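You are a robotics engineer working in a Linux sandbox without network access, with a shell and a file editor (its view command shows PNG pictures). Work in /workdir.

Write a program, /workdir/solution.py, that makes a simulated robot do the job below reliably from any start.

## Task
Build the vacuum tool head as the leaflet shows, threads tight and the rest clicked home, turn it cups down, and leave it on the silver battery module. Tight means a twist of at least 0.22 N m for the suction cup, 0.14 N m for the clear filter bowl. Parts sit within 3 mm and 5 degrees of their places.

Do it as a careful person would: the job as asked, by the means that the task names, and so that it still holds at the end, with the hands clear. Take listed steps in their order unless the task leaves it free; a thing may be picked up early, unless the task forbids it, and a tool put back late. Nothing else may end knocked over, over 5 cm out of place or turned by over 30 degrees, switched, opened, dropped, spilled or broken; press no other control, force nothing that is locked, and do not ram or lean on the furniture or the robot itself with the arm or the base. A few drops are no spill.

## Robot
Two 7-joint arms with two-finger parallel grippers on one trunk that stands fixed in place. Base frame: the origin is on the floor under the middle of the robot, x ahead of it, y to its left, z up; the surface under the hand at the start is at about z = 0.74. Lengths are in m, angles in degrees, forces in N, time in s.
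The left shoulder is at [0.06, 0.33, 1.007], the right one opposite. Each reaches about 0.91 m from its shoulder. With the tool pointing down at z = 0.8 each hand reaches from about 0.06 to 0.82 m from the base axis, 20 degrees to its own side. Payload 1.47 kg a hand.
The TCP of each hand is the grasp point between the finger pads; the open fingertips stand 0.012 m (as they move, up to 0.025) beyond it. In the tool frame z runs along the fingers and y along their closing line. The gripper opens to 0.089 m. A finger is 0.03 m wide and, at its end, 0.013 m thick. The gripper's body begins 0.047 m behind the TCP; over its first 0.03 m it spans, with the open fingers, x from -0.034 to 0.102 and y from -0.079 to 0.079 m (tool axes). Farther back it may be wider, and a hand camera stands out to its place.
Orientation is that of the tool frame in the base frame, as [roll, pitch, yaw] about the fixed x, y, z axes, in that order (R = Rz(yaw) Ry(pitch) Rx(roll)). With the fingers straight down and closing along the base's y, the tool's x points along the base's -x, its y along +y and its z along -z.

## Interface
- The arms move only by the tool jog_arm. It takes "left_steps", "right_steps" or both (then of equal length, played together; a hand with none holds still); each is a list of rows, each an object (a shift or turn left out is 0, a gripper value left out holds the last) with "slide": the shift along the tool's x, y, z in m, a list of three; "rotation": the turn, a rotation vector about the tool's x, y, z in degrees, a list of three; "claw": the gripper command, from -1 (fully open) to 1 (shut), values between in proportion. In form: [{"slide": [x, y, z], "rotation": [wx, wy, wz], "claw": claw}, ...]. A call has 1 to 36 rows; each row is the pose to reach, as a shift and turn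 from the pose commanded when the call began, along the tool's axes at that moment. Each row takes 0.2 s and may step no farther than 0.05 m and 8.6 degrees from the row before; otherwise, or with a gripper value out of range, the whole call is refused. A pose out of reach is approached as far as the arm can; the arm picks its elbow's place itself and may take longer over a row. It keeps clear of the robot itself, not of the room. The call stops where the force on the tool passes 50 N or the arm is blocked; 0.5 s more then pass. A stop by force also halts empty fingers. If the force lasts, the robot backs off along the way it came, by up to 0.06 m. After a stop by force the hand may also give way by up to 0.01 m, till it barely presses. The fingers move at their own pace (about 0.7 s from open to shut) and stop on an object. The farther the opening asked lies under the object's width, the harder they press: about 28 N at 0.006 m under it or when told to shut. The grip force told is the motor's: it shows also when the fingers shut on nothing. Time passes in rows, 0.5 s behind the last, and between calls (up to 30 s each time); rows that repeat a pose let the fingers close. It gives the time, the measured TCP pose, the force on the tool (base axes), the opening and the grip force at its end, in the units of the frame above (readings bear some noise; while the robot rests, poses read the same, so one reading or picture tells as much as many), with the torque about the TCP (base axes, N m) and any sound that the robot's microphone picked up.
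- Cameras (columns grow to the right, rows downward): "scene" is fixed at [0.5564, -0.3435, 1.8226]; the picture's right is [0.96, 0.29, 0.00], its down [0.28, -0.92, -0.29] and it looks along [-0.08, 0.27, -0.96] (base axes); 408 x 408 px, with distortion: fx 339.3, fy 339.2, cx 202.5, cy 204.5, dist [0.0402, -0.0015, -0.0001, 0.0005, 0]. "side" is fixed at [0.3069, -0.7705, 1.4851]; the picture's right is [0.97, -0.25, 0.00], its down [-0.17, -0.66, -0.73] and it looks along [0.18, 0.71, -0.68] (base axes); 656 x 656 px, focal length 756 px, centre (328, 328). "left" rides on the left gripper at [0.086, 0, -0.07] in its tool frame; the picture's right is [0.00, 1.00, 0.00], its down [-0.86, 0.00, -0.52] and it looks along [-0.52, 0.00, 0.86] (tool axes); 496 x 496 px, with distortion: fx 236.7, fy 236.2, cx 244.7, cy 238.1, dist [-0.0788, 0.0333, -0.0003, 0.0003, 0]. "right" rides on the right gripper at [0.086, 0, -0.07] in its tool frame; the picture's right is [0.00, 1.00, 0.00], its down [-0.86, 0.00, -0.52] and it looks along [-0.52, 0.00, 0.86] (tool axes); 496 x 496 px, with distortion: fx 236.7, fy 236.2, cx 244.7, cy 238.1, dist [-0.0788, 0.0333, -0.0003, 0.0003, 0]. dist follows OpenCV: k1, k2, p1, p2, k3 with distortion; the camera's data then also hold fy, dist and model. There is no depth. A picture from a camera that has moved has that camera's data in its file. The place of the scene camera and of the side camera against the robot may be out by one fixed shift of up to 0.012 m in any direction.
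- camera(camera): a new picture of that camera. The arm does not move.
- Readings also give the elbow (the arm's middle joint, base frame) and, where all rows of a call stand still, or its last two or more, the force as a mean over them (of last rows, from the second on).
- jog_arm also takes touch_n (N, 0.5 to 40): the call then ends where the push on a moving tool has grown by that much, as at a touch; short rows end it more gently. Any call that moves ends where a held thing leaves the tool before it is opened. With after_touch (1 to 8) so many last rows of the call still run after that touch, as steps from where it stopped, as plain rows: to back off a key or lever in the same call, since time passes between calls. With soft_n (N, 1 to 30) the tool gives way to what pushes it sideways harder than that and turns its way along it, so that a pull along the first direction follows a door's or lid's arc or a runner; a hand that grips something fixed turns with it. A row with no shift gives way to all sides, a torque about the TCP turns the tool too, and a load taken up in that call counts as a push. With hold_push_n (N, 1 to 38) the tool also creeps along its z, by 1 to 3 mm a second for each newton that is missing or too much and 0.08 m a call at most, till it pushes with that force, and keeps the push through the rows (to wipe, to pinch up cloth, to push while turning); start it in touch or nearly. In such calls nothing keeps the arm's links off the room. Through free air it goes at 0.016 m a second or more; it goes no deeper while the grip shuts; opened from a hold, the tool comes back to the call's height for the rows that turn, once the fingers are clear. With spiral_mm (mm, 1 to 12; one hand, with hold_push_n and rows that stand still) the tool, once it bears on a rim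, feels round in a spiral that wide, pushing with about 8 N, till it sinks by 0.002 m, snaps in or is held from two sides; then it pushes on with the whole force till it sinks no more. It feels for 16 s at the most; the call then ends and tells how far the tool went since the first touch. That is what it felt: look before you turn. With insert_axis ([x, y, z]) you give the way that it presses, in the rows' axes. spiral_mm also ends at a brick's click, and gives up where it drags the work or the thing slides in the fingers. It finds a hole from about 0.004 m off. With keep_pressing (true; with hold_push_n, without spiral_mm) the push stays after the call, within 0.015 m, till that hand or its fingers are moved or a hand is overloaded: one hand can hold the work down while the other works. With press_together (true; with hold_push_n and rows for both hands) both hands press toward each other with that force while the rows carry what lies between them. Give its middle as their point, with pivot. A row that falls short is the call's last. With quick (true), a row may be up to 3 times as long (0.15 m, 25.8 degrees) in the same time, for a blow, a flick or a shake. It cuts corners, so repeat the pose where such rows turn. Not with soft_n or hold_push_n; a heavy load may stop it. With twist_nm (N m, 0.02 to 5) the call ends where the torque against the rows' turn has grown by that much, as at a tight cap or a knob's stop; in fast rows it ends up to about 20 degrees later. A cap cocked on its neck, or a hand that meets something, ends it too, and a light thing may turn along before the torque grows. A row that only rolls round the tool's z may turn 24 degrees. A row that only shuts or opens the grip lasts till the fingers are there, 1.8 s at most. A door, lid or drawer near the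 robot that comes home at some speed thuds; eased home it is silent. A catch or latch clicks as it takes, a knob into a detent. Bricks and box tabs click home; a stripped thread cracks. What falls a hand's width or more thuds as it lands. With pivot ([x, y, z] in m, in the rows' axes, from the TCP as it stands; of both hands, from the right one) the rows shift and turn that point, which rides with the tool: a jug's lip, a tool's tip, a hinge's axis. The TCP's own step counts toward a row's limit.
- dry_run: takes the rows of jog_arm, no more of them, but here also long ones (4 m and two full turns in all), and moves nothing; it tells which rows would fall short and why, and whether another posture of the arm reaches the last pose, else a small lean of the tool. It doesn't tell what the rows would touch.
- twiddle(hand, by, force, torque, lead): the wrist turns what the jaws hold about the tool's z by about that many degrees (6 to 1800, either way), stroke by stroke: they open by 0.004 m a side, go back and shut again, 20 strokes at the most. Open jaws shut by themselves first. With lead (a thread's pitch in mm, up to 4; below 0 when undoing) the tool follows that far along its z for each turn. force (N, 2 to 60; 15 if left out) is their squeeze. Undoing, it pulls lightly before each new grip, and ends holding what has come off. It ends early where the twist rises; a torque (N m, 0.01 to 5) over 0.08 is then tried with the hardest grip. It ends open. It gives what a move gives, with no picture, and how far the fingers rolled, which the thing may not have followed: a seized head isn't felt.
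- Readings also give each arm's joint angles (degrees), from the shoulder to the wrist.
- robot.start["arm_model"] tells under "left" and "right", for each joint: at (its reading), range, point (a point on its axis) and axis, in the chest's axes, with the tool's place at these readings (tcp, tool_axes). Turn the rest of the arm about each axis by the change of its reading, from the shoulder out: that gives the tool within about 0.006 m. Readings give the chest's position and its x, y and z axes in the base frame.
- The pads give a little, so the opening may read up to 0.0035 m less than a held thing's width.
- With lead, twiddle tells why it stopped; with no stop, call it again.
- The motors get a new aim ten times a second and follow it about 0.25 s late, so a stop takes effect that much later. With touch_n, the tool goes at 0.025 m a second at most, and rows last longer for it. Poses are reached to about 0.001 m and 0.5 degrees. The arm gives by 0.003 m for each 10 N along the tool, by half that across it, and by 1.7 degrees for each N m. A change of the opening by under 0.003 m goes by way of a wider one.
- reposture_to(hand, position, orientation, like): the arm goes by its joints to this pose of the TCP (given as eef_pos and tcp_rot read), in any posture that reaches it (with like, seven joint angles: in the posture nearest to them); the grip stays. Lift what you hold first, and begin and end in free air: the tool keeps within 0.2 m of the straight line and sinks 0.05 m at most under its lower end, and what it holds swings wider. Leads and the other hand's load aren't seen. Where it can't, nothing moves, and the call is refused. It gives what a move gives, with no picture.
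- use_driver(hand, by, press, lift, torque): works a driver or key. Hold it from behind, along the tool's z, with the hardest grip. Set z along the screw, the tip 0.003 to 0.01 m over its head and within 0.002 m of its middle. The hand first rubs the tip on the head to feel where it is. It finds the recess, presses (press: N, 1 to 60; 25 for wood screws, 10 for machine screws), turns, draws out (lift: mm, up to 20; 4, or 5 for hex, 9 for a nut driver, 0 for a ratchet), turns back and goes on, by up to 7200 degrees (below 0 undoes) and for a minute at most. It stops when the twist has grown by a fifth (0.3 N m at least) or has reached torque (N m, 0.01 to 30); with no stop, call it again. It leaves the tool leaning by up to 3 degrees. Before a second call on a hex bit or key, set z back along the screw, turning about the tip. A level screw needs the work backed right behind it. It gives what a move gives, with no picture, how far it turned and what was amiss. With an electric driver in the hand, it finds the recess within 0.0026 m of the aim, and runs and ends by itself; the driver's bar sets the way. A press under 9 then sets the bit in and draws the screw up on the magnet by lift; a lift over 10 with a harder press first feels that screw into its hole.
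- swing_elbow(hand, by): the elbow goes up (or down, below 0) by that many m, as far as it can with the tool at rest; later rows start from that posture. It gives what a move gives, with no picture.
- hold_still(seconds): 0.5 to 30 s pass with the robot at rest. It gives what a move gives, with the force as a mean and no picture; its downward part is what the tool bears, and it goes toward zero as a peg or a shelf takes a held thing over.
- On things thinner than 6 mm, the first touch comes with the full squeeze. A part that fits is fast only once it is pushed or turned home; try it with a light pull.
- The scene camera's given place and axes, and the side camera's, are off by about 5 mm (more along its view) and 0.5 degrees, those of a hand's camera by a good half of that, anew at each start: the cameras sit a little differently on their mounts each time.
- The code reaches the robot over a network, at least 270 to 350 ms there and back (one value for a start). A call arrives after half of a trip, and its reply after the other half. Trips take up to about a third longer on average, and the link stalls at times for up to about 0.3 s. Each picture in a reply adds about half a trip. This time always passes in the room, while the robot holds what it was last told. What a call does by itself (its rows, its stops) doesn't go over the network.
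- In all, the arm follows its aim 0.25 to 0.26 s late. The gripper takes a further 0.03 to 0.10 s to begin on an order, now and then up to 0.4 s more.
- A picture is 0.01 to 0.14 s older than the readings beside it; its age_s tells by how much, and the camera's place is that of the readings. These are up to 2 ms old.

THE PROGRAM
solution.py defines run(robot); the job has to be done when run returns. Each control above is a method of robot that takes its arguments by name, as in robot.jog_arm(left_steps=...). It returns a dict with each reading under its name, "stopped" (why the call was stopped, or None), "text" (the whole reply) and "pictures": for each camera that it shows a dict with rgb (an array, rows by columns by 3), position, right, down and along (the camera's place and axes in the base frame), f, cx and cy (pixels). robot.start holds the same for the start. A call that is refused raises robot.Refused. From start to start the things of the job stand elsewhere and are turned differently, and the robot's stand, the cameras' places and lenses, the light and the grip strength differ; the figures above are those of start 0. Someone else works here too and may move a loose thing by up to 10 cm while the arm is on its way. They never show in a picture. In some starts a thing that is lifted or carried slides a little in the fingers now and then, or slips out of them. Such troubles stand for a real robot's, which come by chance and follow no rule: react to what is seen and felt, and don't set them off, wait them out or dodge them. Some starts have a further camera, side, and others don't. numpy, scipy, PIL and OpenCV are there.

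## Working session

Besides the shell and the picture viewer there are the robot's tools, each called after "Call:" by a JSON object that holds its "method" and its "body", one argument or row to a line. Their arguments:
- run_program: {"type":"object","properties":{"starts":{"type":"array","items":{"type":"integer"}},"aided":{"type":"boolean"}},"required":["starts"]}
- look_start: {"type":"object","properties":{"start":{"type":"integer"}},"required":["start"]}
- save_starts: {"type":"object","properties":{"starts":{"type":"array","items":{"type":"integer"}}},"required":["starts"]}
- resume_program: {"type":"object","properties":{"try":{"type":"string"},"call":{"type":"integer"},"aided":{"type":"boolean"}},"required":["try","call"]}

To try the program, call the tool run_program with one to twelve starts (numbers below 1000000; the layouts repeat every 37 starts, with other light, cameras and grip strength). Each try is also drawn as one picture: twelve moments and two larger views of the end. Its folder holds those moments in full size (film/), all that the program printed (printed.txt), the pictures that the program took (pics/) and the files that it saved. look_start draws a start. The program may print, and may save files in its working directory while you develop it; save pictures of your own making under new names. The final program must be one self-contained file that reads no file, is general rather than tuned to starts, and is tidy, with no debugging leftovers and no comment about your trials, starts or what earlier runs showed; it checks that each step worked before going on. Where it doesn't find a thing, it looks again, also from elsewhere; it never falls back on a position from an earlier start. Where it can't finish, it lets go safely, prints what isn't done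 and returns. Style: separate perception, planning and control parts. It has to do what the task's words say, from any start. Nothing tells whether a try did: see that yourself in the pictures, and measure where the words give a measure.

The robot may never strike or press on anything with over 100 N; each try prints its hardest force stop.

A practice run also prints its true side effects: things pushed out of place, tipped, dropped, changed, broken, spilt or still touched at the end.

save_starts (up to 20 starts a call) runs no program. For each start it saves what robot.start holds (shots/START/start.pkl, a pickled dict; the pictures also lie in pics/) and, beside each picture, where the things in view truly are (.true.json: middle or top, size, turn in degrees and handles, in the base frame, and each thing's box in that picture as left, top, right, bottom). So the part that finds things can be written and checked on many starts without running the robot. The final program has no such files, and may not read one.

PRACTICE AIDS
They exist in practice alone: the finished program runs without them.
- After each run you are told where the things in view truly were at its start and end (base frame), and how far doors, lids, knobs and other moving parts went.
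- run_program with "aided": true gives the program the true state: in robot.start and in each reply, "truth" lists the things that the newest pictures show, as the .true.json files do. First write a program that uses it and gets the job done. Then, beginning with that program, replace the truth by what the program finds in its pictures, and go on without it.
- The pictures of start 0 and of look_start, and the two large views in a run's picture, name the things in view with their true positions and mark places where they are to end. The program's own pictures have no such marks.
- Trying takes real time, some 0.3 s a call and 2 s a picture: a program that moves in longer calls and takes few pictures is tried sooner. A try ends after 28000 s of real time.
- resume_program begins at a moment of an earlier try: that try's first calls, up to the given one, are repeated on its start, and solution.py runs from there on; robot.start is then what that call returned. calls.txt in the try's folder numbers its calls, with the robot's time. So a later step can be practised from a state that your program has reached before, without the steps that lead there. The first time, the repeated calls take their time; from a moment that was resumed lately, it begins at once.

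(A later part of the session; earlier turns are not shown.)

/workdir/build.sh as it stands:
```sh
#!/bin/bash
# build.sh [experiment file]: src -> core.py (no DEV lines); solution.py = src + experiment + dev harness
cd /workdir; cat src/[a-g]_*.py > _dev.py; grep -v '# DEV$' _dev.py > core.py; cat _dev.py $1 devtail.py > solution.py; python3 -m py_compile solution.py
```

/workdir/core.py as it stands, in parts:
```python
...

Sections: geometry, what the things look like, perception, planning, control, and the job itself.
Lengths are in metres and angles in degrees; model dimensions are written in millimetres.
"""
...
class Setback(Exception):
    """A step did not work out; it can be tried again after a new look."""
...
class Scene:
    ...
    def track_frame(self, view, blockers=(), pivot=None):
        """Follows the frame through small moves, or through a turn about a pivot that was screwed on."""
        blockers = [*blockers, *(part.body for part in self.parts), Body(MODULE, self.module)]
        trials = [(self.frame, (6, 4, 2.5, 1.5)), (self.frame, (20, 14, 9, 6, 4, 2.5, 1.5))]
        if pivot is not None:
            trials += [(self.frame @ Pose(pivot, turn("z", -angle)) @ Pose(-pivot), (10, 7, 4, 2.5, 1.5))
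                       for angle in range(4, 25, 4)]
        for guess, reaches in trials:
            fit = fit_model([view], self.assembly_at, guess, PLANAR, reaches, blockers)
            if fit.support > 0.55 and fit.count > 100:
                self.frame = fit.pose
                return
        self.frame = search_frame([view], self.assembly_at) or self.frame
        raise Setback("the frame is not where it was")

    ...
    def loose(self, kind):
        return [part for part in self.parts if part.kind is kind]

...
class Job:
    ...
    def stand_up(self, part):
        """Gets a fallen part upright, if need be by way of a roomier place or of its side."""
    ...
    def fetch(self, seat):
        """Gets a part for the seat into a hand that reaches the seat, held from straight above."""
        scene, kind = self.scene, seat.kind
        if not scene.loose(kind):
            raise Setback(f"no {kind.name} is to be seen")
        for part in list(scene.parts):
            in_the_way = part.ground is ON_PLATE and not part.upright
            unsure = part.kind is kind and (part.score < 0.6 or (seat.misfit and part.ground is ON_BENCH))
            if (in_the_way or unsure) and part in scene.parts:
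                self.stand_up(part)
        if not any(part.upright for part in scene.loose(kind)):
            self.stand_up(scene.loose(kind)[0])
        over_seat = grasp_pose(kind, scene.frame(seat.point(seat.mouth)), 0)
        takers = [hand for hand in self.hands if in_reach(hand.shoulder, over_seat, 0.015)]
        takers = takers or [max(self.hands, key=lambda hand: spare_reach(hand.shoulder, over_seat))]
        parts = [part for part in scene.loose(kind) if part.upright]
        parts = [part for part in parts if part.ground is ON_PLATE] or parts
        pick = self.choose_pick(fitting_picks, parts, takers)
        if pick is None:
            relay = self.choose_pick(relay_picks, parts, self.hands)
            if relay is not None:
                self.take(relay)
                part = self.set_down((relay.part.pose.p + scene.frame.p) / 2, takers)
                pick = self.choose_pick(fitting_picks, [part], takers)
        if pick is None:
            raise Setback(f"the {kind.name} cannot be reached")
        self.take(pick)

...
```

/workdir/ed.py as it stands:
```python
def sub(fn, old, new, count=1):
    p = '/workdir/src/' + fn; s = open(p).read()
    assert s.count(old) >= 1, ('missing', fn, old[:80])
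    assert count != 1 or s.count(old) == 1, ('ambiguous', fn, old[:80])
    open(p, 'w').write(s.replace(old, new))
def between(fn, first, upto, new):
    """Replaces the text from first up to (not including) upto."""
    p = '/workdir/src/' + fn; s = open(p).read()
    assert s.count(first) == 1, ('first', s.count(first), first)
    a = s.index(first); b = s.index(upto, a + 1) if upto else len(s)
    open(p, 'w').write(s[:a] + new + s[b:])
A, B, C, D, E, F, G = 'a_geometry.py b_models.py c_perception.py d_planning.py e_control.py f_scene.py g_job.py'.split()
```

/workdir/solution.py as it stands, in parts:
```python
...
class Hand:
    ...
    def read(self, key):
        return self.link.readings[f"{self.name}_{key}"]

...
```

```bash
cd /workdir && cat e14_body.py; for d in runs/029_start* runs/030_start*; do echo "$d: $(grep -c 'DROP HEAD' $d/trace.txt) | $(grep -v '^Trying\|^cpu' $d/printed.txt | cut -c1-110 | tr '\n' ' ')"; done
```

```text
def true_head(robot, scene):
    truth = robot.camera(camera='scene')['truth']; things = {}
    for t in truth:
        if 'centre' in t: things.setdefault(t['name'], []).append(t['centre'])
    model = [(s.kind.name, s.point(s.home) + UP * s.kind.height / 2) for s in scene.seats if s.kind is not FILTER] + [('tool head frame', UP * 0.038)]
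    seen = [(n, np.array(c)) for n, cs in things.items() for c in cs if any(n == m for m, _ in model)]
    if 'tool head frame' not in things or len(seen) < 5: return None, []
    B = np.array([c for _, c in seen]); A = np.array([p for _, p in model]); same = np.array([[n == m for m, _ in model] for n, _ in seen]); best = None
    for R in Rotation.random(60, random_state=1).as_matrix():
        pose = Pose(things['tool head frame'][0] - R @ (UP * 0.038), R)
        for k in range(8):
            d = np.where(same, np.linalg.norm(B[:, None] - pose(A), axis=2), 9); j = d.argmin(1); e = d.min(1); w = 1 / (1 + (e / (0.1 * 0.6 ** k)) ** 2)
            a, b = np.average(A[j], 0, w), np.average(B, 0, w); R = Rotation.align_vectors(B - b, A[j] - a, w)[0].as_matrix(); pose = Pose(b - R @ a, R)
        c = np.minimum(e, 0.02).sum()
        if best is None or c < best[0]: best = c, pose, [(n, (b * 1000).round()) for (n, b), x in zip(seen, e) if x > 0.006]
    return best[1:]
def dropper(robot, job, count, seed):
    import sys
    rng = np.random.default_rng(seed); state = dict(left=count, phase=None)
    def let_fall(hand, where):
        state['left'] -= 1; state['phase'] = None; note('DROP', where, job.grip.pose.p * 1000, 'tilt %.0f' % tilt_of(hand.pose))
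        hand.set_opening(min(job.grip.width + 0.02, FULL_OPENING)); robot.hold_still(seconds=1)
        raise Setback('the held thing left the tool (on purpose)')
    carry = Hand.carry
    def carrying(hand, goal, opening=None):
        who = sys._getframe(1).f_code.co_name; grip = job.grip
        if grip and grip.hand is hand and state['left'] > 0 and job.link.readings['clock'] < 2900 and not job.scene.due_seat:
            turning = np.linalg.norm(hand.aim.change_to(goal)[3:]) > 1.2
            phase = (hand.name + (' turn' if turning else ' carry')) if who == 'hand_over' else 'module' if who == 'stand_head' and sys._getframe(2).f_code.co_name == 'stand_on_module' else None
            if phase == 'module' and rng.random() < 0.65:
                up = tool_pose(handover_point(job.scene.bench), 0); carry(hand, up); sign = rng.choice([1, 1, -1]); yaw = rng.uniform(-60, 80) if sign > 0 else rng.uniform(0, 60)
                p = up.p - UP * 0.09 - (0.04 if sign < 0 else 0) * np.array([1, 0, 0]) + [0, 0.04, 0]
                carry(hand, tool_pose(p + UP * 0.09, yaw)); carry(hand, tool_pose(p, yaw, rng.uniform(55, 75) if sign > 0 else -rng.uniform(40, 50))); let_fall(hand, 'rolled')
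            if phase == 'module':
                y = job.scene.module.p[1] + 0.139 + rng.uniform(-0.075, 0.11); a, b = hand.aim, goal
                if a.p[1] < y: a = at_height(tool_pose(handover_point(job.scene.bench), 0), HANDOVER_Z)
                share = np.clip((y - a.p[1]) / (b.p[1] - a.p[1]), 0, 1); carry(hand, a.varied(a.change_to(b) * share)); let_fall(hand, 'edge %.0f' % ((y - job.scene.module.p[1] - 0.139) * 1000))
            if phase and phase == state['phase']:
                carry(hand, hand.aim.varied(hand.aim.change_to(goal) * rng.uniform(0.1, 0.55))); let_fall(hand, phase)
        carry(hand, goal, opening)
    Hand.carry = carrying
    def hook(seat, where):
        if where == 'lifted': state['phase'] = rng.choice(['left carry', 'left turn', 'right turn', 'module'], p=[.0, .2, .1, .7])
        if where == 'found':
            pose, off = true_head(robot, job.scene)
            if pose is None: return note('TRUE none')
            err = job.scene.frame.change_to(pose); note('TRUE', pose.p * 1000, pose.R[:, 0], pose.R[:, 2], 'err %.1f mm %.1f deg' % (np.linalg.norm(err[:3]) * 1000, np.degrees(np.linalg.norm(err[3:]))), 'OFF %s' % off if off else '')
            if np.linalg.norm(err[:3]) > 0.015 or np.linalg.norm(err[3:]) > 0.2: note('WRONG'); job.scene.frame = pose
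    job.hook = hook
    fetch, bring, now, plan = job.fetch, job.bring, [None], list(rng.choice(14, 3, replace=False))
    def fetching(seat):
        now[0] = None; fetch(seat); now[0] = seat
    def bringing(goal):
        key = job.scene.seats.index(now[0]) if now[0] else None
        if key in plan:
            plan.remove(key); hand = job.grip.hand
            route = skimming(hand.route(goal), job.grip, job.scene.obstacles()); hand.rise(route[0].p[2] - hand.aim.p[2])
            hand.follow(route[:1 + int(rng.uniform(0, 1) * len(route))])
            hand.move(hand.aim @ Pose((0, 0, 0), turn('y', rng.choice([-1, 1]) * rng.uniform(3, 12))))
            note('DROP PART', job.grip.kind.name, job.grip.pose.p * 1000)
            hand.set_opening(min(job.grip.width + 0.01, FULL_OPENING)); robot.hold_still(seconds=1); hand.set_opening(0)
            raise Setback('the held thing left the tool (staged)')
        bring(goal)
    job.fetch, job.bring = fetching, bringing
    advance = job.advance
    def advancing():
        if job.link.readings['clock'] > 3500: raise RuntimeError('out of time')
        try: advance()
        except Setback as s:
            if 'on purpose' not in str(s): raise
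            job.clear_hands(); job.look_again()
    job.advance = advancing
def experiment(robot):
    job = Job(robot); dropper(robot, job, 4, int(robot.start['left_eef_pos'][0] * 1e4))
    for stage in (job.do, job.leave):
        try:
            stage()
        except Setback as reason:
            print(f"Giving up, as {reason}.")
    print("Not done: " + "; ".join(job.undone()) + "." if job.undone() else "The head is built and stands on the module.")
runs/029_start148: 0 | The head is built and stands on the module. 
runs/029_start149: 0 | The head is built and stands on the module. 
runs/029_start150: 0 | The head is built and stands on the module. 
runs/029_start151: 0 | Not done: stand the head on the module. 
runs/029_start152: 0 | Giving up, as the head is not to be seen. Not done: stand the head on the module. 
runs/029_start154: 0 | Not done: stand the head on the module. 
runs/029_start155: 0 | The head is built and stands on the module. 
runs/029_start156: 0 | The head is built and stands on the module. 
runs/029_start157: 0 | The head is built and stands on the module. 
runs/029_start158: 0 | The head is built and stands on the module. 
runs/029_start160: 0 | The head is built and stands on the module. 
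runs/029_start162: 0 | Not done: stand the head on the module. 
runs/030_start151: 0 | Giving up, as the fingers cannot get at the fallen red spacer. Not done: fit the red spacer at (82, 34); fit the suction cup at (-82, -34); fit the suction cup at (-82, 34); 
runs/030_start154: 0 | Giving up, as the fingers of the left hand met something. Not done: fit the white filter at (-26, 0); fit the clear filter bowl at (-26, 0); fit the yellow ejector at ( 
runs/030_start162: 0 | The head is built and stands on the module. 
runs/030_start163: 0 | The head is built and stands on the module. 
runs/030_start164: 0 | The head is built and stands on the module. 
runs/030_start166: 0 | The head is built and stands on the module. 
runs/030_start167: 0 | Giving up, as no suction cup is to be seen. Not done: fit the suction cup at (82, 34); tighten the suction cup at (-82, -34); tighten the suction cup at ( 
runs/030_start168: 0 | The head is built and stands on the module. 
runs/030_start170: 0 | Giving up, as the clear filter bowl does not go in. Not done: fit the clear filter bowl at (-26, 0); fit the yellow ejector at (36, 0); fit the black silencer at  
runs/030_start172: 0 | Giving up, as the head is not to be seen. Not done: stand the head on the module. 
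runs/030_start174: 0 | Giving up, as no white filter is to be seen. Not done: fit the white filter at (-26, 0); fit the clear filter bowl at (-26, 0); fit the yellow ejector at ( 
runs/030_start176: 0 | The head is built and stands on the module. 
```

```bash
cd /workdir && cat > _e.py <<'EOF'
from ed import *
sub(G, '''        if not scene.loose(kind):
            raise Setback(f"no {kind.name} is to be seen")
        for part in list(scene.parts):
''', '''        for part in list(scene.parts):
''')
sub(G, '''                self.stand_up(part)
        if not any(''', '''                self.stand_up(part)
        if not scene.loose(kind):
            raise Setback(f"no {kind.name} is to be seen")
        if not any(''')
sub(F, "trials", "attempts", count=0)
sub(F, '''                       for angle in range(4, 25, 4)]''', '''                         for angle in range(4, 25, 4)]''')
sub(A, '''Sections: geometry, what the things look like, perception, planning, control, and the job itself.
''', '''Sections: geometry, what the things look like, perception, planning, control, what is known of the
things on the bench, and the job itself.
''')
EOF
python _e.py && ./build.sh && python lint.py core.py | grep -v 'unused local\|unknown attr'; diff core9.py core.py; cp core.py core10.py; rm -rf src_core10; cp -r src src_core10; cp core10.py solution.py; python -c "import solution"
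```

```text
unused globals ['run']
long lines []
3c3,4
< Sections: geometry, what the things look like, perception, planning, control, and the job itself.
---
> Sections: geometry, what the things look like, perception, planning, control, what is known of the
> things on the bench, and the job itself.
1735c1736
<         trials = [(self.frame, (6, 4, 2.5, 1.5)), (self.frame, (20, 14, 9, 6, 4, 2.5, 1.5))]
---
>         attempts = [(self.frame, (6, 4, 2.5, 1.5)), (self.frame, (20, 14, 9, 6, 4, 2.5, 1.5))]
1737,1739c1738,1740
<             trials += [(self.frame @ Pose(pivot, turn("z", -angle)) @ Pose(-pivot), (10, 7, 4, 2.5, 1.5))
<                        for angle in range(4, 25, 4)]
<         for guess, reaches in trials:
---
>             attempts += [(self.frame @ Pose(pivot, turn("z", -angle)) @ Pose(-pivot), (10, 7, 4, 2.5, 1.5))
>                          for angle in range(4, 25, 4)]
>         for guess, reaches in attempts:
2085,2086d2085
<         if not scene.loose(kind):
<             raise Setback(f"no {kind.name} is to be seen")
2091a2091,2092
>         if not scene.loose(kind):
>             raise Setback(f"no {kind.name} is to be seen")
```

Call:
{"method": "run_program", "body": {
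  "starts": [224,225,226,227,228,229,230,231,232,233,234,235]
}}

```text
start 224: the program ran to its end; ended at 1570 s after 712 calls; force stops 0; side effects: none; picture: runs/037_start224/film.png
truly, at the start (base frame, m): silver battery module top [0.51, -0.25, 0.837], turned -90.0 degrees; tool head frame middle [0.387, 0.023, 0.778], turned -92.0 degrees; red spacer middle [0.565, 0.133, 0.76], turned -139.0 degrees; red spacer middle [0.39, 0.445, 0.76], turned 61.0 degrees; red spacer middle [0.532, 0.296, 0.76], turned -21.0 degrees; red spacer middle [0.614, 0.158, 0.76], turned -161.0 degrees; white filter middle [0.493, 0.224, 0.752], turned 22.0 degrees; suction cup middle [0.388, 0.174, 0.758], turned -100.0 degrees; suction cup middle [0.488, 0.016, 0.758], turned -104.0 degrees; suction cup middle [0.415, 0.333, 0.758], turned 118.0 degrees; suction cup middle [0.62, 0.103, 0.758], turned 14.0 degrees; clear filter bowl middle [0.586, -0.065, 0.759], turned 62.0 degrees; yellow ejector middle [0.45, 0.243, 0.757], turned -153.0 degrees; black silencer middle [0.467, 0.154, 0.752], turned -158.0 degrees; orange tipped sensor middle [0.707, 0.346, 0.758], turned -66.0 degrees; orange tipped sensor middle [0.557, 0.067, 0.758], turned -146.0 degrees
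truly, at the end (base frame, m): silver battery module top [0.51, -0.25, 0.837], turned -90.0 degrees; tool head frame middle [0.511, -0.25, 0.902], turned 90.0 degrees; red spacer middle [0.476, -0.332, 0.893], turned 156.0 degrees; red spacer middle [0.545, -0.168, 0.893], turned 9.0 degrees; red spacer middle [0.544, -0.333, 0.893], turned 54.0 degrees; red spacer middle [0.478, -0.168, 0.893], turned -178.0 degrees; white filter middle [0.511, -0.276, 0.892], turned 15.0 degrees; suction cup middle [0.544, -0.332, 0.855], turned 45.0 degrees; suction cup middle [0.476, -0.332, 0.855], turned -21.0 degrees; suction cup middle [0.545, -0.168, 0.855], turned -104.0 degrees; suction cup middle [0.477, -0.168, 0.855], turned -102.0 degrees; clear filter bowl middle [0.511, -0.276, 0.894], turned -95.0 degrees; yellow ejector middle [0.511, -0.214, 0.895], turned 139.0 degrees; black silencer middle [0.511, -0.214, 0.874], turned -167.0 degrees; orange tipped sensor middle [0.548, -0.241, 0.895], turned 80.0 degrees; orange tipped sensor middle [0.474, -0.241, 0.895], turned 167.0 degrees
The head is built and stands on the module.

start 225: the program ran to its end; ended at 1612 s after 762 calls; force stops 0; side effects: none; picture: runs/037_start225/film.png
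truly, at the start (base frame, m): silver battery module top [0.61, -0.3, 0.837], turned -90.0 degrees; tool head frame middle [0.528, 0.001, 0.778], turned -97.0 degrees; red spacer middle [0.634, 0.195, 0.76], turned -26.0 degrees; red spacer middle [0.585, 0.236, 0.76], turned -173.0 degrees; red spacer middle [0.516, 0.259, 0.76], turned -106.0 degrees; red spacer middle [0.536, 0.211, 0.76], turned -30.0 degrees; white filter middle [0.461, 0.358, 0.752], turned -116.0 degrees; suction cup middle [0.492, 0.151, 0.758], turned -93.0 degrees; suction cup middle [0.676, 0.281, 0.758], turned -143.0 degrees; suction cup middle [0.699, -0.045, 0.758], turned -34.0 degrees; suction cup middle [0.634, 0.119, 0.758], turned 23.0 degrees; clear filter bowl middle [0.744, 0.051, 0.759], turned 6.0 degrees; yellow ejector middle [0.431, 0.022, 0.757], turned -57.0 degrees; black silencer middle [0.584, 0.186, 0.752], turned -44.0 degrees; orange tipped sensor middle [0.765, 0.154, 0.758], turned -177.0 degrees; orange tipped sensor middle [0.679, -0.109, 0.758], turned -87.0 degrees
truly, at the end (base frame, m): silver battery module top [0.61, -0.3, 0.837], turned -90.0 degrees; tool head frame middle [0.61, -0.3, 0.902], turned 90.0 degrees; red spacer middle [0.576, -0.381, 0.893], turned 35.0 degrees; red spacer middle [0.577, -0.218, 0.893], turned -120.0 degrees; red spacer middle [0.645, -0.218, 0.893], turned 132.0 degrees; red spacer middle [0.644, -0.382, 0.893], turned 25.0 degrees; white filter middle [0.61, -0.326, 0.892], turned 136.0 degrees; suction cup middle [0.576, -0.218, 0.855], turned 105.0 degrees; suction cup middle [0.644, -0.382, 0.855], turned 21.0 degrees; suction cup middle [0.644, -0.218, 0.855], turned -95.0 degrees; suction cup middle [0.576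, -0.382, 0.855], turned -153.0 degrees; clear filter bowl middle [0.61, -0.326, 0.894], turned -162.0 degrees; yellow ejector middle [0.61, -0.264, 0.895], turned 19.0 degrees; black silencer middle [0.61, -0.264, 0.874], turned 31.0 degrees; orange tipped sensor middle [0.647, -0.291, 0.895], turned 171.0 degrees; orange tipped sensor middle [0.573, -0.291, 0.895], turned 162.0 degrees
Trying again, as the suction cup is not where it was.
The head is built and stands on the module.

start 226: the program ran to its end; ended at 1569 s after 730 calls; force stops 0; side effects: none; picture: runs/037_start226/film.png
truly, at the start (base frame, m): silver battery module top [0.51, -0.25, 0.837], turned -90.0 degrees; tool head frame middle [0.404, 0.043, 0.778], turned -84.0 degrees; red spacer middle [0.572, 0.397, 0.76], turned 152.0 degrees; red spacer middle [0.384, 0.175, 0.76], turned 84.0 degrees; red spacer middle [0.373, 0.329, 0.76], turned -130.0 degrees; red spacer middle [0.637, 0.156, 0.76], turned 17.0 degrees; white filter middle [0.479, 0.34, 0.752], turned -6.0 degrees; suction cup middle [0.609, 0.32, 0.758], turned 173.0 degrees; suction cup middle [0.461, 0.211, 0.758], turned -30.0 degrees; suction cup middle [0.538, 0.019, 0.758], turned 67.0 degrees; suction cup middle [0.655, 0.01, 0.758], turned -83.0 degrees; clear filter bowl middle [0.427, 0.345, 0.759], turned 110.0 degrees; yellow ejector middle [0.713, 0.06, 0.757], turned 118.0 degrees; black silencer middle [0.712, 0.205, 0.752], turned -68.0 degrees; orange tipped sensor middle [0.377, 0.224, 0.758], turned -158.0 degrees; orange tipped sensor middle [0.536, 0.081, 0.758], turned 109.0 degrees
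truly, at the end (base frame, m): silver battery module top [0.51, -0.25, 0.837], turned -90.0 degrees; tool head frame middle [0.51, -0.25, 0.902], turned 90.0 degrees; red spacer middle [0.544, -0.168, 0.893], turned -95.0 degrees; red spacer middle [0.544, -0.332, 0.893], turned -107.0 degrees; red spacer middle [0.476, -0.333, 0.893], turned 171.0 degrees; red spacer middle [0.476, -0.168, 0.893], turned 41.0 degrees; white filter middle [0.51, -0.277, 0.892], turned 51.0 degrees; suction cup middle [0.543, -0.168, 0.855], turned 103.0 degrees; suction cup middle [0.544, -0.332, 0.855], turned -84.0 degrees; suction cup middle [0.476, -0.332, 0.855], turned 171.0 degrees; suction cup middle [0.475, -0.168, 0.855], turned -22.0 degrees; clear filter bowl middle [0.51, -0.276, 0.894], turned 138.0 degrees; yellow ejector middle [0.51, -0.214, 0.895], turned -161.0 degrees; black silencer middle [0.51, -0.214, 0.874], turned 108.0 degrees; orange tipped sensor middle [0.547, -0.241, 0.895], turned 114.0 degrees; orange tipped sensor middle [0.473, -0.241, 0.895], turned -95.0 degrees
The head is built and stands on the module.

start 227: the program ran to its end; ended at 1563 s after 722 calls; force stops 0; side effects: none; picture: runs/037_start227/film.png
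truly, at the start (base frame, m): silver battery module top [0.56, -0.35, 0.837], turned -90.0 degrees; tool head frame middle [0.478, -0.042, 0.778], turned -90.0 degrees; red spacer middle [0.571, -0.144, 0.76], turned 68.0 degrees; red spacer middle [0.484, 0.152, 0.76], turned -113.0 degrees; red spacer middle [0.573, 0.322, 0.76], turned 168.0 degrees; red spacer middle [0.499, 0.095, 0.76], turned 157.0 degrees; white filter middle [0.625, 0.322, 0.752], turned -55.0 degrees; suction cup middle [0.675, -0.144, 0.758], turned -158.0 degrees; suction cup middle [0.445, 0.304, 0.758], turned -85.0 degrees; suction cup middle [0.718, 0.057, 0.758], turned 18.0 degrees; suction cup middle [0.633, -0.056, 0.758], turned -8.0 degrees; clear filter bowl middle [0.702, 0.15, 0.759], turned 84.0 degrees; yellow ejector middle [0.558, 0.143, 0.757], turned -105.0 degrees; black silencer middle [0.686, 0.235, 0.752], turned -121.0 degrees; orange tipped sensor middle [0.651, 0.169, 0.758], turned -120.0 degrees; orange tipped sensor middle [0.614, 0.105, 0.758], turned -19.0 degrees
truly, at the end (base frame, m): silver battery module top [0.56, -0.35, 0.837], turned -90.0 degrees; tool head frame middle [0.56, -0.349, 0.902], turned 91.0 degrees; red spacer middle [0.592, -0.267, 0.893], turned 5.0 degrees; red spacer middle [0.595, -0.43, 0.893], turned 121.0 degrees; red spacer middle [0.524, -0.268, 0.893], turned -91.0 degrees; red spacer middle [0.527, -0.431, 0.893], turned -151.0 degrees; white filter middle [0.56, -0.375, 0.892], turned 94.0 degrees; suction cup middle [0.524, -0.267, 0.855], turned 73.0 degrees; suction cup middle [0.596, -0.43, 0.855], turned -21.0 degrees; suction cup middle [0.592, -0.266, 0.855], turned 150.0 degrees; suction cup middle [0.528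, -0.431, 0.855], turned -124.0 degrees; clear filter bowl middle [0.56, -0.375, 0.894], turned 141.0 degrees; yellow ejector middle [0.559, -0.313, 0.895], turned 87.0 degrees; black silencer middle [0.559, -0.313, 0.874], turned 153.0 degrees; orange tipped sensor middle [0.597, -0.339, 0.895], turned 112.0 degrees; orange tipped sensor middle [0.523, -0.34, 0.895], turned 40.0 degrees
The head is built and stands on the module.

start 228: the program ran to its end; ended at 1682 s after 760 calls; force stops 0; side effects: none; picture: runs/037_start228/film.png
truly, at the start (base frame, m): silver battery module top [0.56, -0.2, 0.837], turned -90.0 degrees; tool head frame middle [0.567, 0.117, 0.778], turned -139.0 degrees; red spacer middle [0.706, 0.468, 0.76], turned 120.0 degrees; red spacer middle [0.78, 0.399, 0.76], turned 35.0 degrees; red spacer middle [0.516, 0.304, 0.76], turned 160.0 degrees; red spacer middle [0.395, 0.415, 0.76], turned 153.0 degrees; white filter middle [0.769, 0.058, 0.752], turned 12.0 degrees; suction cup middle [0.52, 0.38, 0.758], turned 124.0 degrees; suction cup middle [0.435, 0.344, 0.758], turned 112.0 degrees; suction cup middle [0.561, 0.529, 0.758], turned -7.0 degrees; suction cup middle [0.598, 0.403, 0.758], turned 124.0 degrees; clear filter bowl middle [0.447, 0.438, 0.759], turned -175.0 degrees; yellow ejector middle [0.729, 0.071, 0.757], turned 10.0 degrees; black silencer middle [0.556, 0.311, 0.752], turned 10.0 degrees; orange tipped sensor middle [0.703, -0.019, 0.758], turned -43.0 degrees; orange tipped sensor middle [0.767, 0.222, 0.758], turned 111.0 degrees
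truly, at the end (base frame, m): silver battery module top [0.56, -0.2, 0.837], turned -90.0 degrees; tool head frame middle [0.56, -0.199, 0.902], turned 89.0 degrees; red spacer middle [0.527, -0.117, 0.893], turned -135.0 degrees; red spacer middle [0.595, -0.118, 0.893], turned -25.0 degrees; red spacer middle [0.593, -0.282, 0.893], turned 160.0 degrees; red spacer middle [0.525, -0.282, 0.893], turned 177.0 degrees; white filter middle [0.56, -0.226, 0.892], turned -58.0 degrees; suction cup middle [0.593, -0.282, 0.855], turned 82.0 degrees; suction cup middle [0.525, -0.281, 0.855], turned 79.0 degrees; suction cup middle [0.595, -0.118, 0.855], turned -104.0 degrees; suction cup middle [0.527, -0.117, 0.855], turned 82.0 degrees; clear filter bowl middle [0.56, -0.225, 0.894], turned 4.0 degrees; yellow ejector middle [0.56, -0.163, 0.895], turned -32.0 degrees; black silencer middle [0.56, -0.163, 0.874], turned -40.0 degrees; orange tipped sensor middle [0.523, -0.19, 0.895], turned 0.0 degrees; orange tipped sensor middle [0.597, -0.191, 0.895], turned -169.0 degrees
The head is built and stands on the module.

start 229: the program ran to its end; ended at 1491 s after 714 calls; force stops 0; side effects: none; picture: runs/037_start229/film.png
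truly, at the start (base frame, m): silver battery module top [0.46, -0.3, 0.837], turned -90.0 degrees; tool head frame middle [0.434, 0.048, 0.778], turned -83.0 degrees; red spacer middle [0.424, 0.231, 0.76], turned 17.0 degrees; red spacer middle [0.544, 0.417, 0.76], turned 78.0 degrees; red spacer middle [0.515, 0.181, 0.76], turned -91.0 degrees; red spacer middle [0.561, -0.044, 0.76], turned -4.0 degrees; white filter middle [0.689, -0.119, 0.752], turned -31.0 degrees; suction cup middle [0.556, 0.088, 0.758], turned -76.0 degrees; suction cup middle [0.461, 0.379, 0.758], turned 78.0 degrees; suction cup middle [0.336, 0.314, 0.758], turned 132.0 degrees; suction cup middle [0.486, 0.244, 0.758], turned -14.0 degrees; clear filter bowl middle [0.631, 0.197, 0.759], turned -28.0 degrees; yellow ejector middle [0.406, 0.282, 0.757], turned -48.0 degrees; black silencer middle [0.489, -0.095, 0.752], turned 137.0 degrees; orange tipped sensor middle [0.419, 0.182, 0.758], turned 161.0 degrees; orange tipped sensor middle [0.321, 0.099, 0.758], turned 113.0 degrees
truly, at the end (base frame, m): silver battery module top [0.46, -0.3, 0.837], turned -90.0 degrees; tool head frame middle [0.46, -0.3, 0.902], turned 90.0 degrees; red spacer middle [0.493, -0.382, 0.893], turned -1.0 degrees; red spacer middle [0.494, -0.218, 0.893], turned -23.0 degrees; red spacer middle [0.426, -0.218, 0.893], turned 144.0 degrees; red spacer middle [0.425, -0.382, 0.893], turned 4.0 degrees; white filter middle [0.46, -0.327, 0.892], turned 51.0 degrees; suction cup middle [0.426, -0.383, 0.855], turned -42.0 degrees; suction cup middle [0.494, -0.218, 0.855], turned -158.0 degrees; suction cup middle [0.426, -0.219, 0.855], turned 144.0 degrees; suction cup middle [0.494, -0.382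, 0.855], turned -76.0 degrees; clear filter bowl middle [0.46, -0.326, 0.894], turned -100.0 degrees; yellow ejector middle [0.46, -0.264, 0.895], turned 25.0 degrees; black silencer middle [0.46, -0.264, 0.874], turned -27.0 degrees; orange tipped sensor middle [0.497, -0.291, 0.895], turned 147.0 degrees; orange tipped sensor middle [0.423, -0.292, 0.895], turned -109.0 degrees
The head is built and stands on the module.

start 230: the program ran to its end; ended at 1430 s after 705 calls; force stops 0; side effects: none; picture: runs/037_start230/film.png
truly, at the start (base frame, m): silver battery module top [0.51, -0.2, 0.837], turned -90.0 degrees; tool head frame middle [0.453, 0.155, 0.778], turned 95.0 degrees; red spacer middle [0.562, 0.115, 0.76], turned -32.0 degrees; red spacer middle [0.621, 0.423, 0.76], turned 111.0 degrees; red spacer middle [0.438, -0.007, 0.76], turned -97.0 degrees; red spacer middle [0.422, 0.291, 0.76], turned 70.0 degrees; white filter middle [0.549, 0.221, 0.752], turned 134.0 degrees; suction cup middle [0.729, 0.097, 0.758], turned -167.0 degrees; suction cup middle [0.498, 0.351, 0.758], turned -8.0 degrees; suction cup middle [0.613, 0.34, 0.758], turned 129.0 degrees; suction cup middle [0.466, 0.442, 0.758], turned -111.0 degrees; clear filter bowl middle [0.649, 0.24, 0.759], turned -61.0 degrees; yellow ejector middle [0.365, 0.027, 0.757], turned 114.0 degrees; black silencer middle [0.604, 0.187, 0.752], turned 18.0 degrees; orange tipped sensor middle [0.59, 0.022, 0.758], turned -64.0 degrees; orange tipped sensor middle [0.702, 0.031, 0.758], turned 1.0 degrees
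truly, at the end (base frame, m): silver battery module top [0.51, -0.2, 0.837], turned -90.0 degrees; tool head frame middle [0.512, -0.201, 0.902], turned -89.0 degrees; red spacer middle [0.546, -0.118, 0.893], turned 43.0 degrees; red spacer middle [0.478, -0.283, 0.893], turned -81.0 degrees; red spacer middle [0.546, -0.282, 0.893], turned -178.0 degrees; red spacer middle [0.477, -0.119, 0.893], turned -85.0 degrees; white filter middle [0.511, -0.175, 0.892], turned -123.0 degrees; suction cup middle [0.479, -0.283, 0.855], turned 39.0 degrees; suction cup middle [0.545, -0.118, 0.855], turned -84.0 degrees; suction cup middle [0.477, -0.119, 0.855], turned 153.0 degrees; suction cup middle [0.547, -0.282, 0.855], turned 28.0 degrees; clear filter bowl middle [0.512, -0.175, 0.894], turned -73.0 degrees; yellow ejector middle [0.512, -0.237, 0.895], turned -135.0 degrees; black silencer middle [0.512, -0.237, 0.874], turned -8.0 degrees; orange tipped sensor middle [0.549, -0.209, 0.895], turned 30.0 degrees; orange tipped sensor middle [0.475, -0.21, 0.895], turned -14.0 degrees
The head is built and stands on the module.

start 231: the program ran to its end; ended at 1559 s after 748 calls; force stops 0; side effects: none; picture: runs/037_start231/film.png
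truly, at the start (base frame, m): silver battery module top [0.61, -0.4, 0.837], turned -90.0 degrees; tool head frame middle [0.55, -0.101, 0.778], turned 71.0 degrees; red spacer middle [0.439, 0.079, 0.76], turned -166.0 degrees; red spacer middle [0.526, 0.151, 0.76], turned -53.0 degrees; red spacer middle [0.5, 0.097, 0.76], turned -100.0 degrees; red spacer middle [0.761, -0.063, 0.76], turned 18.0 degrees; white filter middle [0.625, 0.148, 0.752], turned 144.0 degrees; suction cup middle [0.674, 0.064, 0.758], turned 133.0 degrees; suction cup middle [0.724, 0.202, 0.758], turned -25.0 degrees; suction cup middle [0.746, -0.227, 0.758], turned -78.0 degrees; suction cup middle [0.631, 0.25, 0.758], turned -41.0 degrees; clear filter bowl middle [0.697, -0.087, 0.759], turned 94.0 degrees; yellow ejector middle [0.779, 0.0, 0.757], turned -77.0 degrees; black silencer middle [0.828, 0.072, 0.752], turned -160.0 degrees; orange tipped sensor middle [0.658, -0.003, 0.758], turned 154.0 degrees; orange tipped sensor middle [0.689, -0.194, 0.758], turned 56.0 degrees
truly, at the end (base frame, m): silver battery module top [0.61, -0.4, 0.837], turned -90.0 degrees; tool head frame middle [0.609, -0.4, 0.902], turned -90.0 degrees; red spacer middle [0.575, -0.318, 0.893], turned 173.0 degrees; red spacer middle [0.643, -0.482, 0.893], turned 51.0 degrees; red spacer middle [0.643, -0.318, 0.893], turned 108.0 degrees; red spacer middle [0.575, -0.482, 0.893], turned -71.0 degrees; white filter middle [0.61, -0.375, 0.892], turned -100.0 degrees; suction cup middle [0.643, -0.482, 0.855], turned 82.0 degrees; suction cup middle [0.575, -0.482, 0.855], turned -81.0 degrees; suction cup middle [0.644, -0.318, 0.855], turned -82.0 degrees; suction cup middle [0.576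, -0.318, 0.855], turned -72.0 degrees; clear filter bowl middle [0.61, -0.374, 0.894], turned 89.0 degrees; yellow ejector middle [0.609, -0.436, 0.895], turned 113.0 degrees; black silencer middle [0.609, -0.436, 0.874], turned 151.0 degrees; orange tipped sensor middle [0.646, -0.409, 0.895], turned -147.0 degrees; orange tipped sensor middle [0.572, -0.409, 0.895], turned -61.0 degrees
The head is built and stands on the module.

start 232: the program ran to its end; ended at 1524 s after 726 calls; force stops 0; side effects: none; picture: runs/037_start232/film.png
truly, at the start (base frame, m): silver battery module top [0.46, -0.35, 0.837], turned -90.0 degrees; tool head frame middle [0.353, -0.09, 0.778], turned 100.0 degrees; red spacer middle [0.561, 0.103, 0.76], turned -137.0 degrees; red spacer middle [0.678, 0.212, 0.76], turned 137.0 degrees; red spacer middle [0.368, 0.116, 0.76], turned 81.0 degrees; red spacer middle [0.568, -0.032, 0.76], turned 92.0 degrees; white filter middle [0.554, 0.228, 0.752], turned 128.0 degrees; suction cup middle [0.42, 0.179, 0.758], turned -12.0 degrees; suction cup middle [0.625, 0.039, 0.758], turned -137.0 degrees; suction cup middle [0.634, -0.045, 0.758], turned -22.0 degrees; suction cup middle [0.459, 0.333, 0.758], turned 81.0 degrees; clear filter bowl middle [0.316, 0.068, 0.759], turned -67.0 degrees; yellow ejector middle [0.574, 0.166, 0.757], turned -150.0 degrees; black silencer middle [0.49, 0.087, 0.752], turned -27.0 degrees; orange tipped sensor middle [0.613, 0.134, 0.758], turned 177.0 degrees; orange tipped sensor middle [0.59, -0.255, 0.758], turned -112.0 degrees
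truly, at the end (base frame, m): tool head frame middle [0.458, -0.349, 0.902], turned -91.0 degrees; red spacer middle [0.49, -0.431, 0.893], turned 142.0 degrees; red spacer middle [0.424, -0.431, 0.893], turned -133.0 degrees; red spacer middle [0.492, -0.267, 0.893], turned -83.0 degrees; red spacer middle [0.425, -0.267, 0.893], turned -82.0 degrees; white filter middle [0.458, -0.324, 0.892], turned -88.0 degrees; suction cup middle [0.493, -0.268, 0.855], turned 62.0 degrees; suction cup middle [0.491, -0.432, 0.855], turned 47.0 degrees; suction cup middle [0.425, -0.267, 0.855], turned -57.0 degrees; suction cup middle [0.423, -0.431, 0.855], turned -120.0 degrees; clear filter bowl middle [0.458, -0.323, 0.894], turned -71.0 degrees; yellow ejector middle [0.457, -0.385, 0.895], turned 153.0 degrees; black silencer middle [0.457, -0.385, 0.874], turned 61.0 degrees; orange tipped sensor middle [0.495, -0.359, 0.895], turned -145.0 degrees; orange tipped sensor middle [0.421, -0.358, 0.895], turned 75.0 degrees; silver battery module middle [0.46, -0.35, 0.794], turned -90.0 degrees
The head is built and stands on the module.

start 233: the program ran to its end; ended at 1528 s after 717 calls; force stops 0; side effects: none; picture: runs/037_start233/film.png
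truly, at the start (base frame, m): silver battery module top [0.56, -0.3, 0.837], turned -90.0 degrees; tool head frame middle [0.489, 0.037, 0.778], turned -93.0 degrees; red spacer middle [0.454, 0.221, 0.76], turned -99.0 degrees; red spacer middle [0.622, 0.053, 0.76], turned 126.0 degrees; red spacer middle [0.665, 0.139, 0.76], turned -16.0 degrees; red spacer middle [0.658, -0.001, 0.76], turned -96.0 degrees; white filter middle [0.405, 0.152, 0.752], turned -110.0 degrees; suction cup middle [0.483, 0.346, 0.758], turned -31.0 degrees; suction cup middle [0.585, 0.333, 0.758], turned 26.0 degrees; suction cup middle [0.628, -0.056, 0.758], turned -78.0 degrees; suction cup middle [0.517, 0.223, 0.758], turned 87.0 degrees; clear filter bowl middle [0.619, 0.161, 0.759], turned -100.0 degrees; yellow ejector middle [0.493, 0.287, 0.757], turned 100.0 degrees; black silencer middle [0.715, -0.089, 0.752], turned 113.0 degrees; orange tipped sensor middle [0.575, -0.019, 0.758], turned -122.0 degrees; orange tipped sensor middle [0.672, 0.275, 0.758], turned 88.0 degrees
truly, at the end (base frame, m): silver battery module top [0.56, -0.3, 0.837], turned -90.0 degrees; tool head frame middle [0.56, -0.3, 0.902], turned 90.0 degrees; red spacer middle [0.595, -0.381, 0.893], turned 103.0 degrees; red spacer middle [0.527, -0.382, 0.893], turned -130.0 degrees; red spacer middle [0.526, -0.218, 0.893], turned -2.0 degrees; red spacer middle [0.594, -0.217, 0.893], turned 102.0 degrees; white filter middle [0.56, -0.326, 0.892], turned 57.0 degrees; suction cup middle [0.594, -0.217, 0.855], turned -61.0 degrees; suction cup middle [0.526, -0.218, 0.855], turned -118.0 degrees; suction cup middle [0.526, -0.382, 0.855], turned -68.0 degrees; suction cup middle [0.594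, -0.381, 0.855], turned 147.0 degrees; clear filter bowl middle [0.56, -0.326, 0.894], turned -44.0 degrees; yellow ejector middle [0.56, -0.264, 0.895], turned -142.0 degrees; black silencer middle [0.56, -0.264, 0.874], turned -64.0 degrees; orange tipped sensor middle [0.523, -0.291, 0.895], turned 130.0 degrees; orange tipped sensor middle [0.597, -0.29, 0.895], turned -86.0 degrees
The head is built and stands on the module.

start 234: the program ran to its end; ended at 1568 s after 718 calls; force stops 0; side effects: none; picture: runs/037_start234/film.png
truly, at the start (base frame, m): silver battery module top [0.56, -0.25, 0.837], turned -90.0 degrees; tool head frame middle [0.469, 0.034, 0.778], turned -88.0 degrees; red spacer middle [0.462, 0.328, 0.76], turned 27.0 degrees; red spacer middle [0.583, 0.085, 0.76], turned -133.0 degrees; red spacer middle [0.426, 0.399, 0.76], turned 70.0 degrees; red spacer middle [0.526, 0.212, 0.76], turned -116.0 degrees; white filter middle [0.788, 0.263, 0.752], turned -26.0 degrees; suction cup middle [0.621, 0.256, 0.758], turned 113.0 degrees; suction cup middle [0.388, 0.183, 0.758], turned 158.0 degrees; suction cup middle [0.645, 0.151, 0.758], turned -4.0 degrees; suction cup middle [0.715, 0.211, 0.758], turned 81.0 degrees; clear filter bowl middle [0.516, 0.3, 0.759], turned 53.0 degrees; yellow ejector middle [0.731, -0.081, 0.757], turned 19.0 degrees; black silencer middle [0.553, 0.127, 0.752], turned 74.0 degrees; orange tipped sensor middle [0.577, -0.047, 0.758], turned -78.0 degrees; orange tipped sensor middle [0.577, 0.016, 0.758], turned -132.0 degrees
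truly, at the end (base frame, m): silver battery module top [0.56, -0.25, 0.837], turned -90.0 degrees; tool head frame middle [0.56, -0.25, 0.902], turned 89.0 degrees; red spacer middle [0.528, -0.168, 0.893], turned 50.0 degrees; red spacer middle [0.525, -0.331, 0.893], turned 141.0 degrees; red spacer middle [0.596, -0.169, 0.893], turned -18.0 degrees; red spacer middle [0.592, -0.332, 0.893], turned 130.0 degrees; white filter middle [0.56, -0.277, 0.892], turned 56.0 degrees; suction cup middle [0.593, -0.333, 0.855], turned 138.0 degrees; suction cup middle [0.595, -0.169, 0.855], turned 108.0 degrees; suction cup middle [0.525, -0.332, 0.855], turned -111.0 degrees; suction cup middle [0.527, -0.168, 0.855], turned -177.0 degrees; clear filter bowl middle [0.56, -0.276, 0.894], turned -177.0 degrees; yellow ejector middle [0.561, -0.214, 0.895], turned -49.0 degrees; black silencer middle [0.561, -0.214, 0.874], turned -45.0 degrees; orange tipped sensor middle [0.597, -0.242, 0.895], turned 158.0 degrees; orange tipped sensor middle [0.523, -0.241, 0.895], turned 143.0 degrees
The head is built and stands on the module.

start 235: the program ran to its end; ended at 1410 s after 676 calls; force stops 0; side effects: none; picture: runs/037_start235/film.png
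truly, at the start (base frame, m): silver battery module top [0.46, -0.3, 0.837], turned -90.0 degrees; tool head frame middle [0.386, -0.004, 0.778], turned 100.0 degrees; red spacer middle [0.647, 0.196, 0.76], turned 120.0 degrees; red spacer middle [0.349, 0.283, 0.76], turned -10.0 degrees; red spacer middle [0.565, 0.084, 0.76], turned -18.0 degrees; red spacer middle [0.364, 0.33, 0.76], turned -79.0 degrees; white filter middle [0.447, 0.219, 0.752], turned 111.0 degrees; suction cup middle [0.527, 0.283, 0.758], turned 131.0 degrees; suction cup middle [0.39, 0.187, 0.758], turned 48.0 degrees; suction cup middle [0.667, 0.04, 0.758], turned -173.0 degrees; suction cup middle [0.514, 0.062, 0.758], turned 93.0 degrees; clear filter bowl middle [0.611, 0.387, 0.759], turned 95.0 degrees; yellow ejector middle [0.468, 0.147, 0.757], turned 72.0 degrees; black silencer middle [0.517, 0.114, 0.752], turned 145.0 degrees; orange tipped sensor middle [0.575, -0.04, 0.758], turned -162.0 degrees; orange tipped sensor middle [0.307, 0.148, 0.758], turned -19.0 degrees
truly, at the end (base frame, m): tool head frame middle [0.459, -0.3, 0.902], turned -90.0 degrees; red spacer middle [0.426, -0.217, 0.893], turned -71.0 degrees; red spacer middle [0.493, -0.381, 0.893], turned 114.0 degrees; red spacer middle [0.494, -0.218, 0.893], turned 69.0 degrees; red spacer middle [0.425, -0.381, 0.893], turned 129.0 degrees; white filter middle [0.459, -0.274, 0.892], turned -91.0 degrees; suction cup middle [0.424, -0.381, 0.855], turned 146.0 degrees; suction cup middle [0.493, -0.218, 0.855], turned -145.0 degrees; suction cup middle [0.492, -0.382, 0.855], turned 42.0 degrees; suction cup middle [0.425, -0.217, 0.855], turned 166.0 degrees; clear filter bowl middle [0.459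, -0.274, 0.894], turned 169.0 degrees; yellow ejector middle [0.459, -0.336, 0.895], turned -93.0 degrees; black silencer middle [0.459, -0.336, 0.874], turned -157.0 degrees; orange tipped sensor middle [0.422, -0.308, 0.895], turned 136.0 degrees; orange tipped sensor middle [0.496, -0.309, 0.895], turned 35.0 degrees; silver battery module middle [0.46, -0.3, 0.794], turned -90.0 degrees
The head is built and stands on the module.
```

```bash
cd /workdir && cmp solution.py core10.py && cmp solution.py runs/037_start235/solution.py && echo "final file = the one that was run" && python - <<'EOF'
import glob,re,pickle
import numpy as np
# torque stops in the traced runs
for d in sorted(glob.glob('runs/036_start*')):
    t=open(d+'/trace.txt').read()
    ends=re.findall(r"\{'twist_nm': (0\.[23]\d*)[^\n]*torque grew",t)
    print(d[-3:], 'slow-turn torque stops:', [round(float(e),3) for e in ends], 'twiddles', t.count(' twiddle '), 'snaps', t.count('heard: snap') or t.count('snap'), 'cracks', t.count('crack'))
EOF
ls runs/037_start235
```

```text
final file = the one that was run
212 slow-turn torque stops: [0.224, 0.352, 0.352, 0.352, 0.352] twiddles 0 snaps 4 cracks 0
213 slow-turn torque stops: [0.224, 0.352, 0.352, 0.352, 0.352] twiddles 0 snaps 4 cracks 0
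214 slow-turn torque stops: [0.224, 0.352, 0.352, 0.352, 0.352] twiddles 0 snaps 4 cracks 0
215 slow-turn torque stops: [0.224, 0.352, 0.352, 0.352, 0.352] twiddles 0 snaps 4 cracks 0
216 slow-turn torque stops: [0.224, 0.352, 0.352, 0.352, 0.352] twiddles 0 snaps 4 cracks 0
217 slow-turn torque stops: [0.224, 0.352, 0.352, 0.352, 0.352] twiddles 0 snaps 4 cracks 0
218 slow-turn torque stops: [0.224, 0.352, 0.352, 0.352, 0.352] twiddles 0 snaps 4 cracks 0
219 slow-turn torque stops: [0.224, 0.352, 0.352, 0.352, 0.352] twiddles 0 snaps 4 cracks 0
220 slow-turn torque stops: [0.224, 0.352, 0.352, 0.352, 0.352] twiddles 0 snaps 4 cracks 0
221 slow-turn torque stops: [0.224, 0.352, 0.352, 0.352, 0.352] twiddles 0 snaps 4 cracks 0
222 slow-turn torque stops: [0.224, 0.352, 0.352, 0.352, 0.352] twiddles 0 snaps 4 cracks 0
223 slow-turn torque stops: [0.224, 0.352, 0.352, 0.352, 0.352] twiddles 0 snaps 4 cracks 0
calls.txt
film
film.png
pics
printed.txt
solution.py
```

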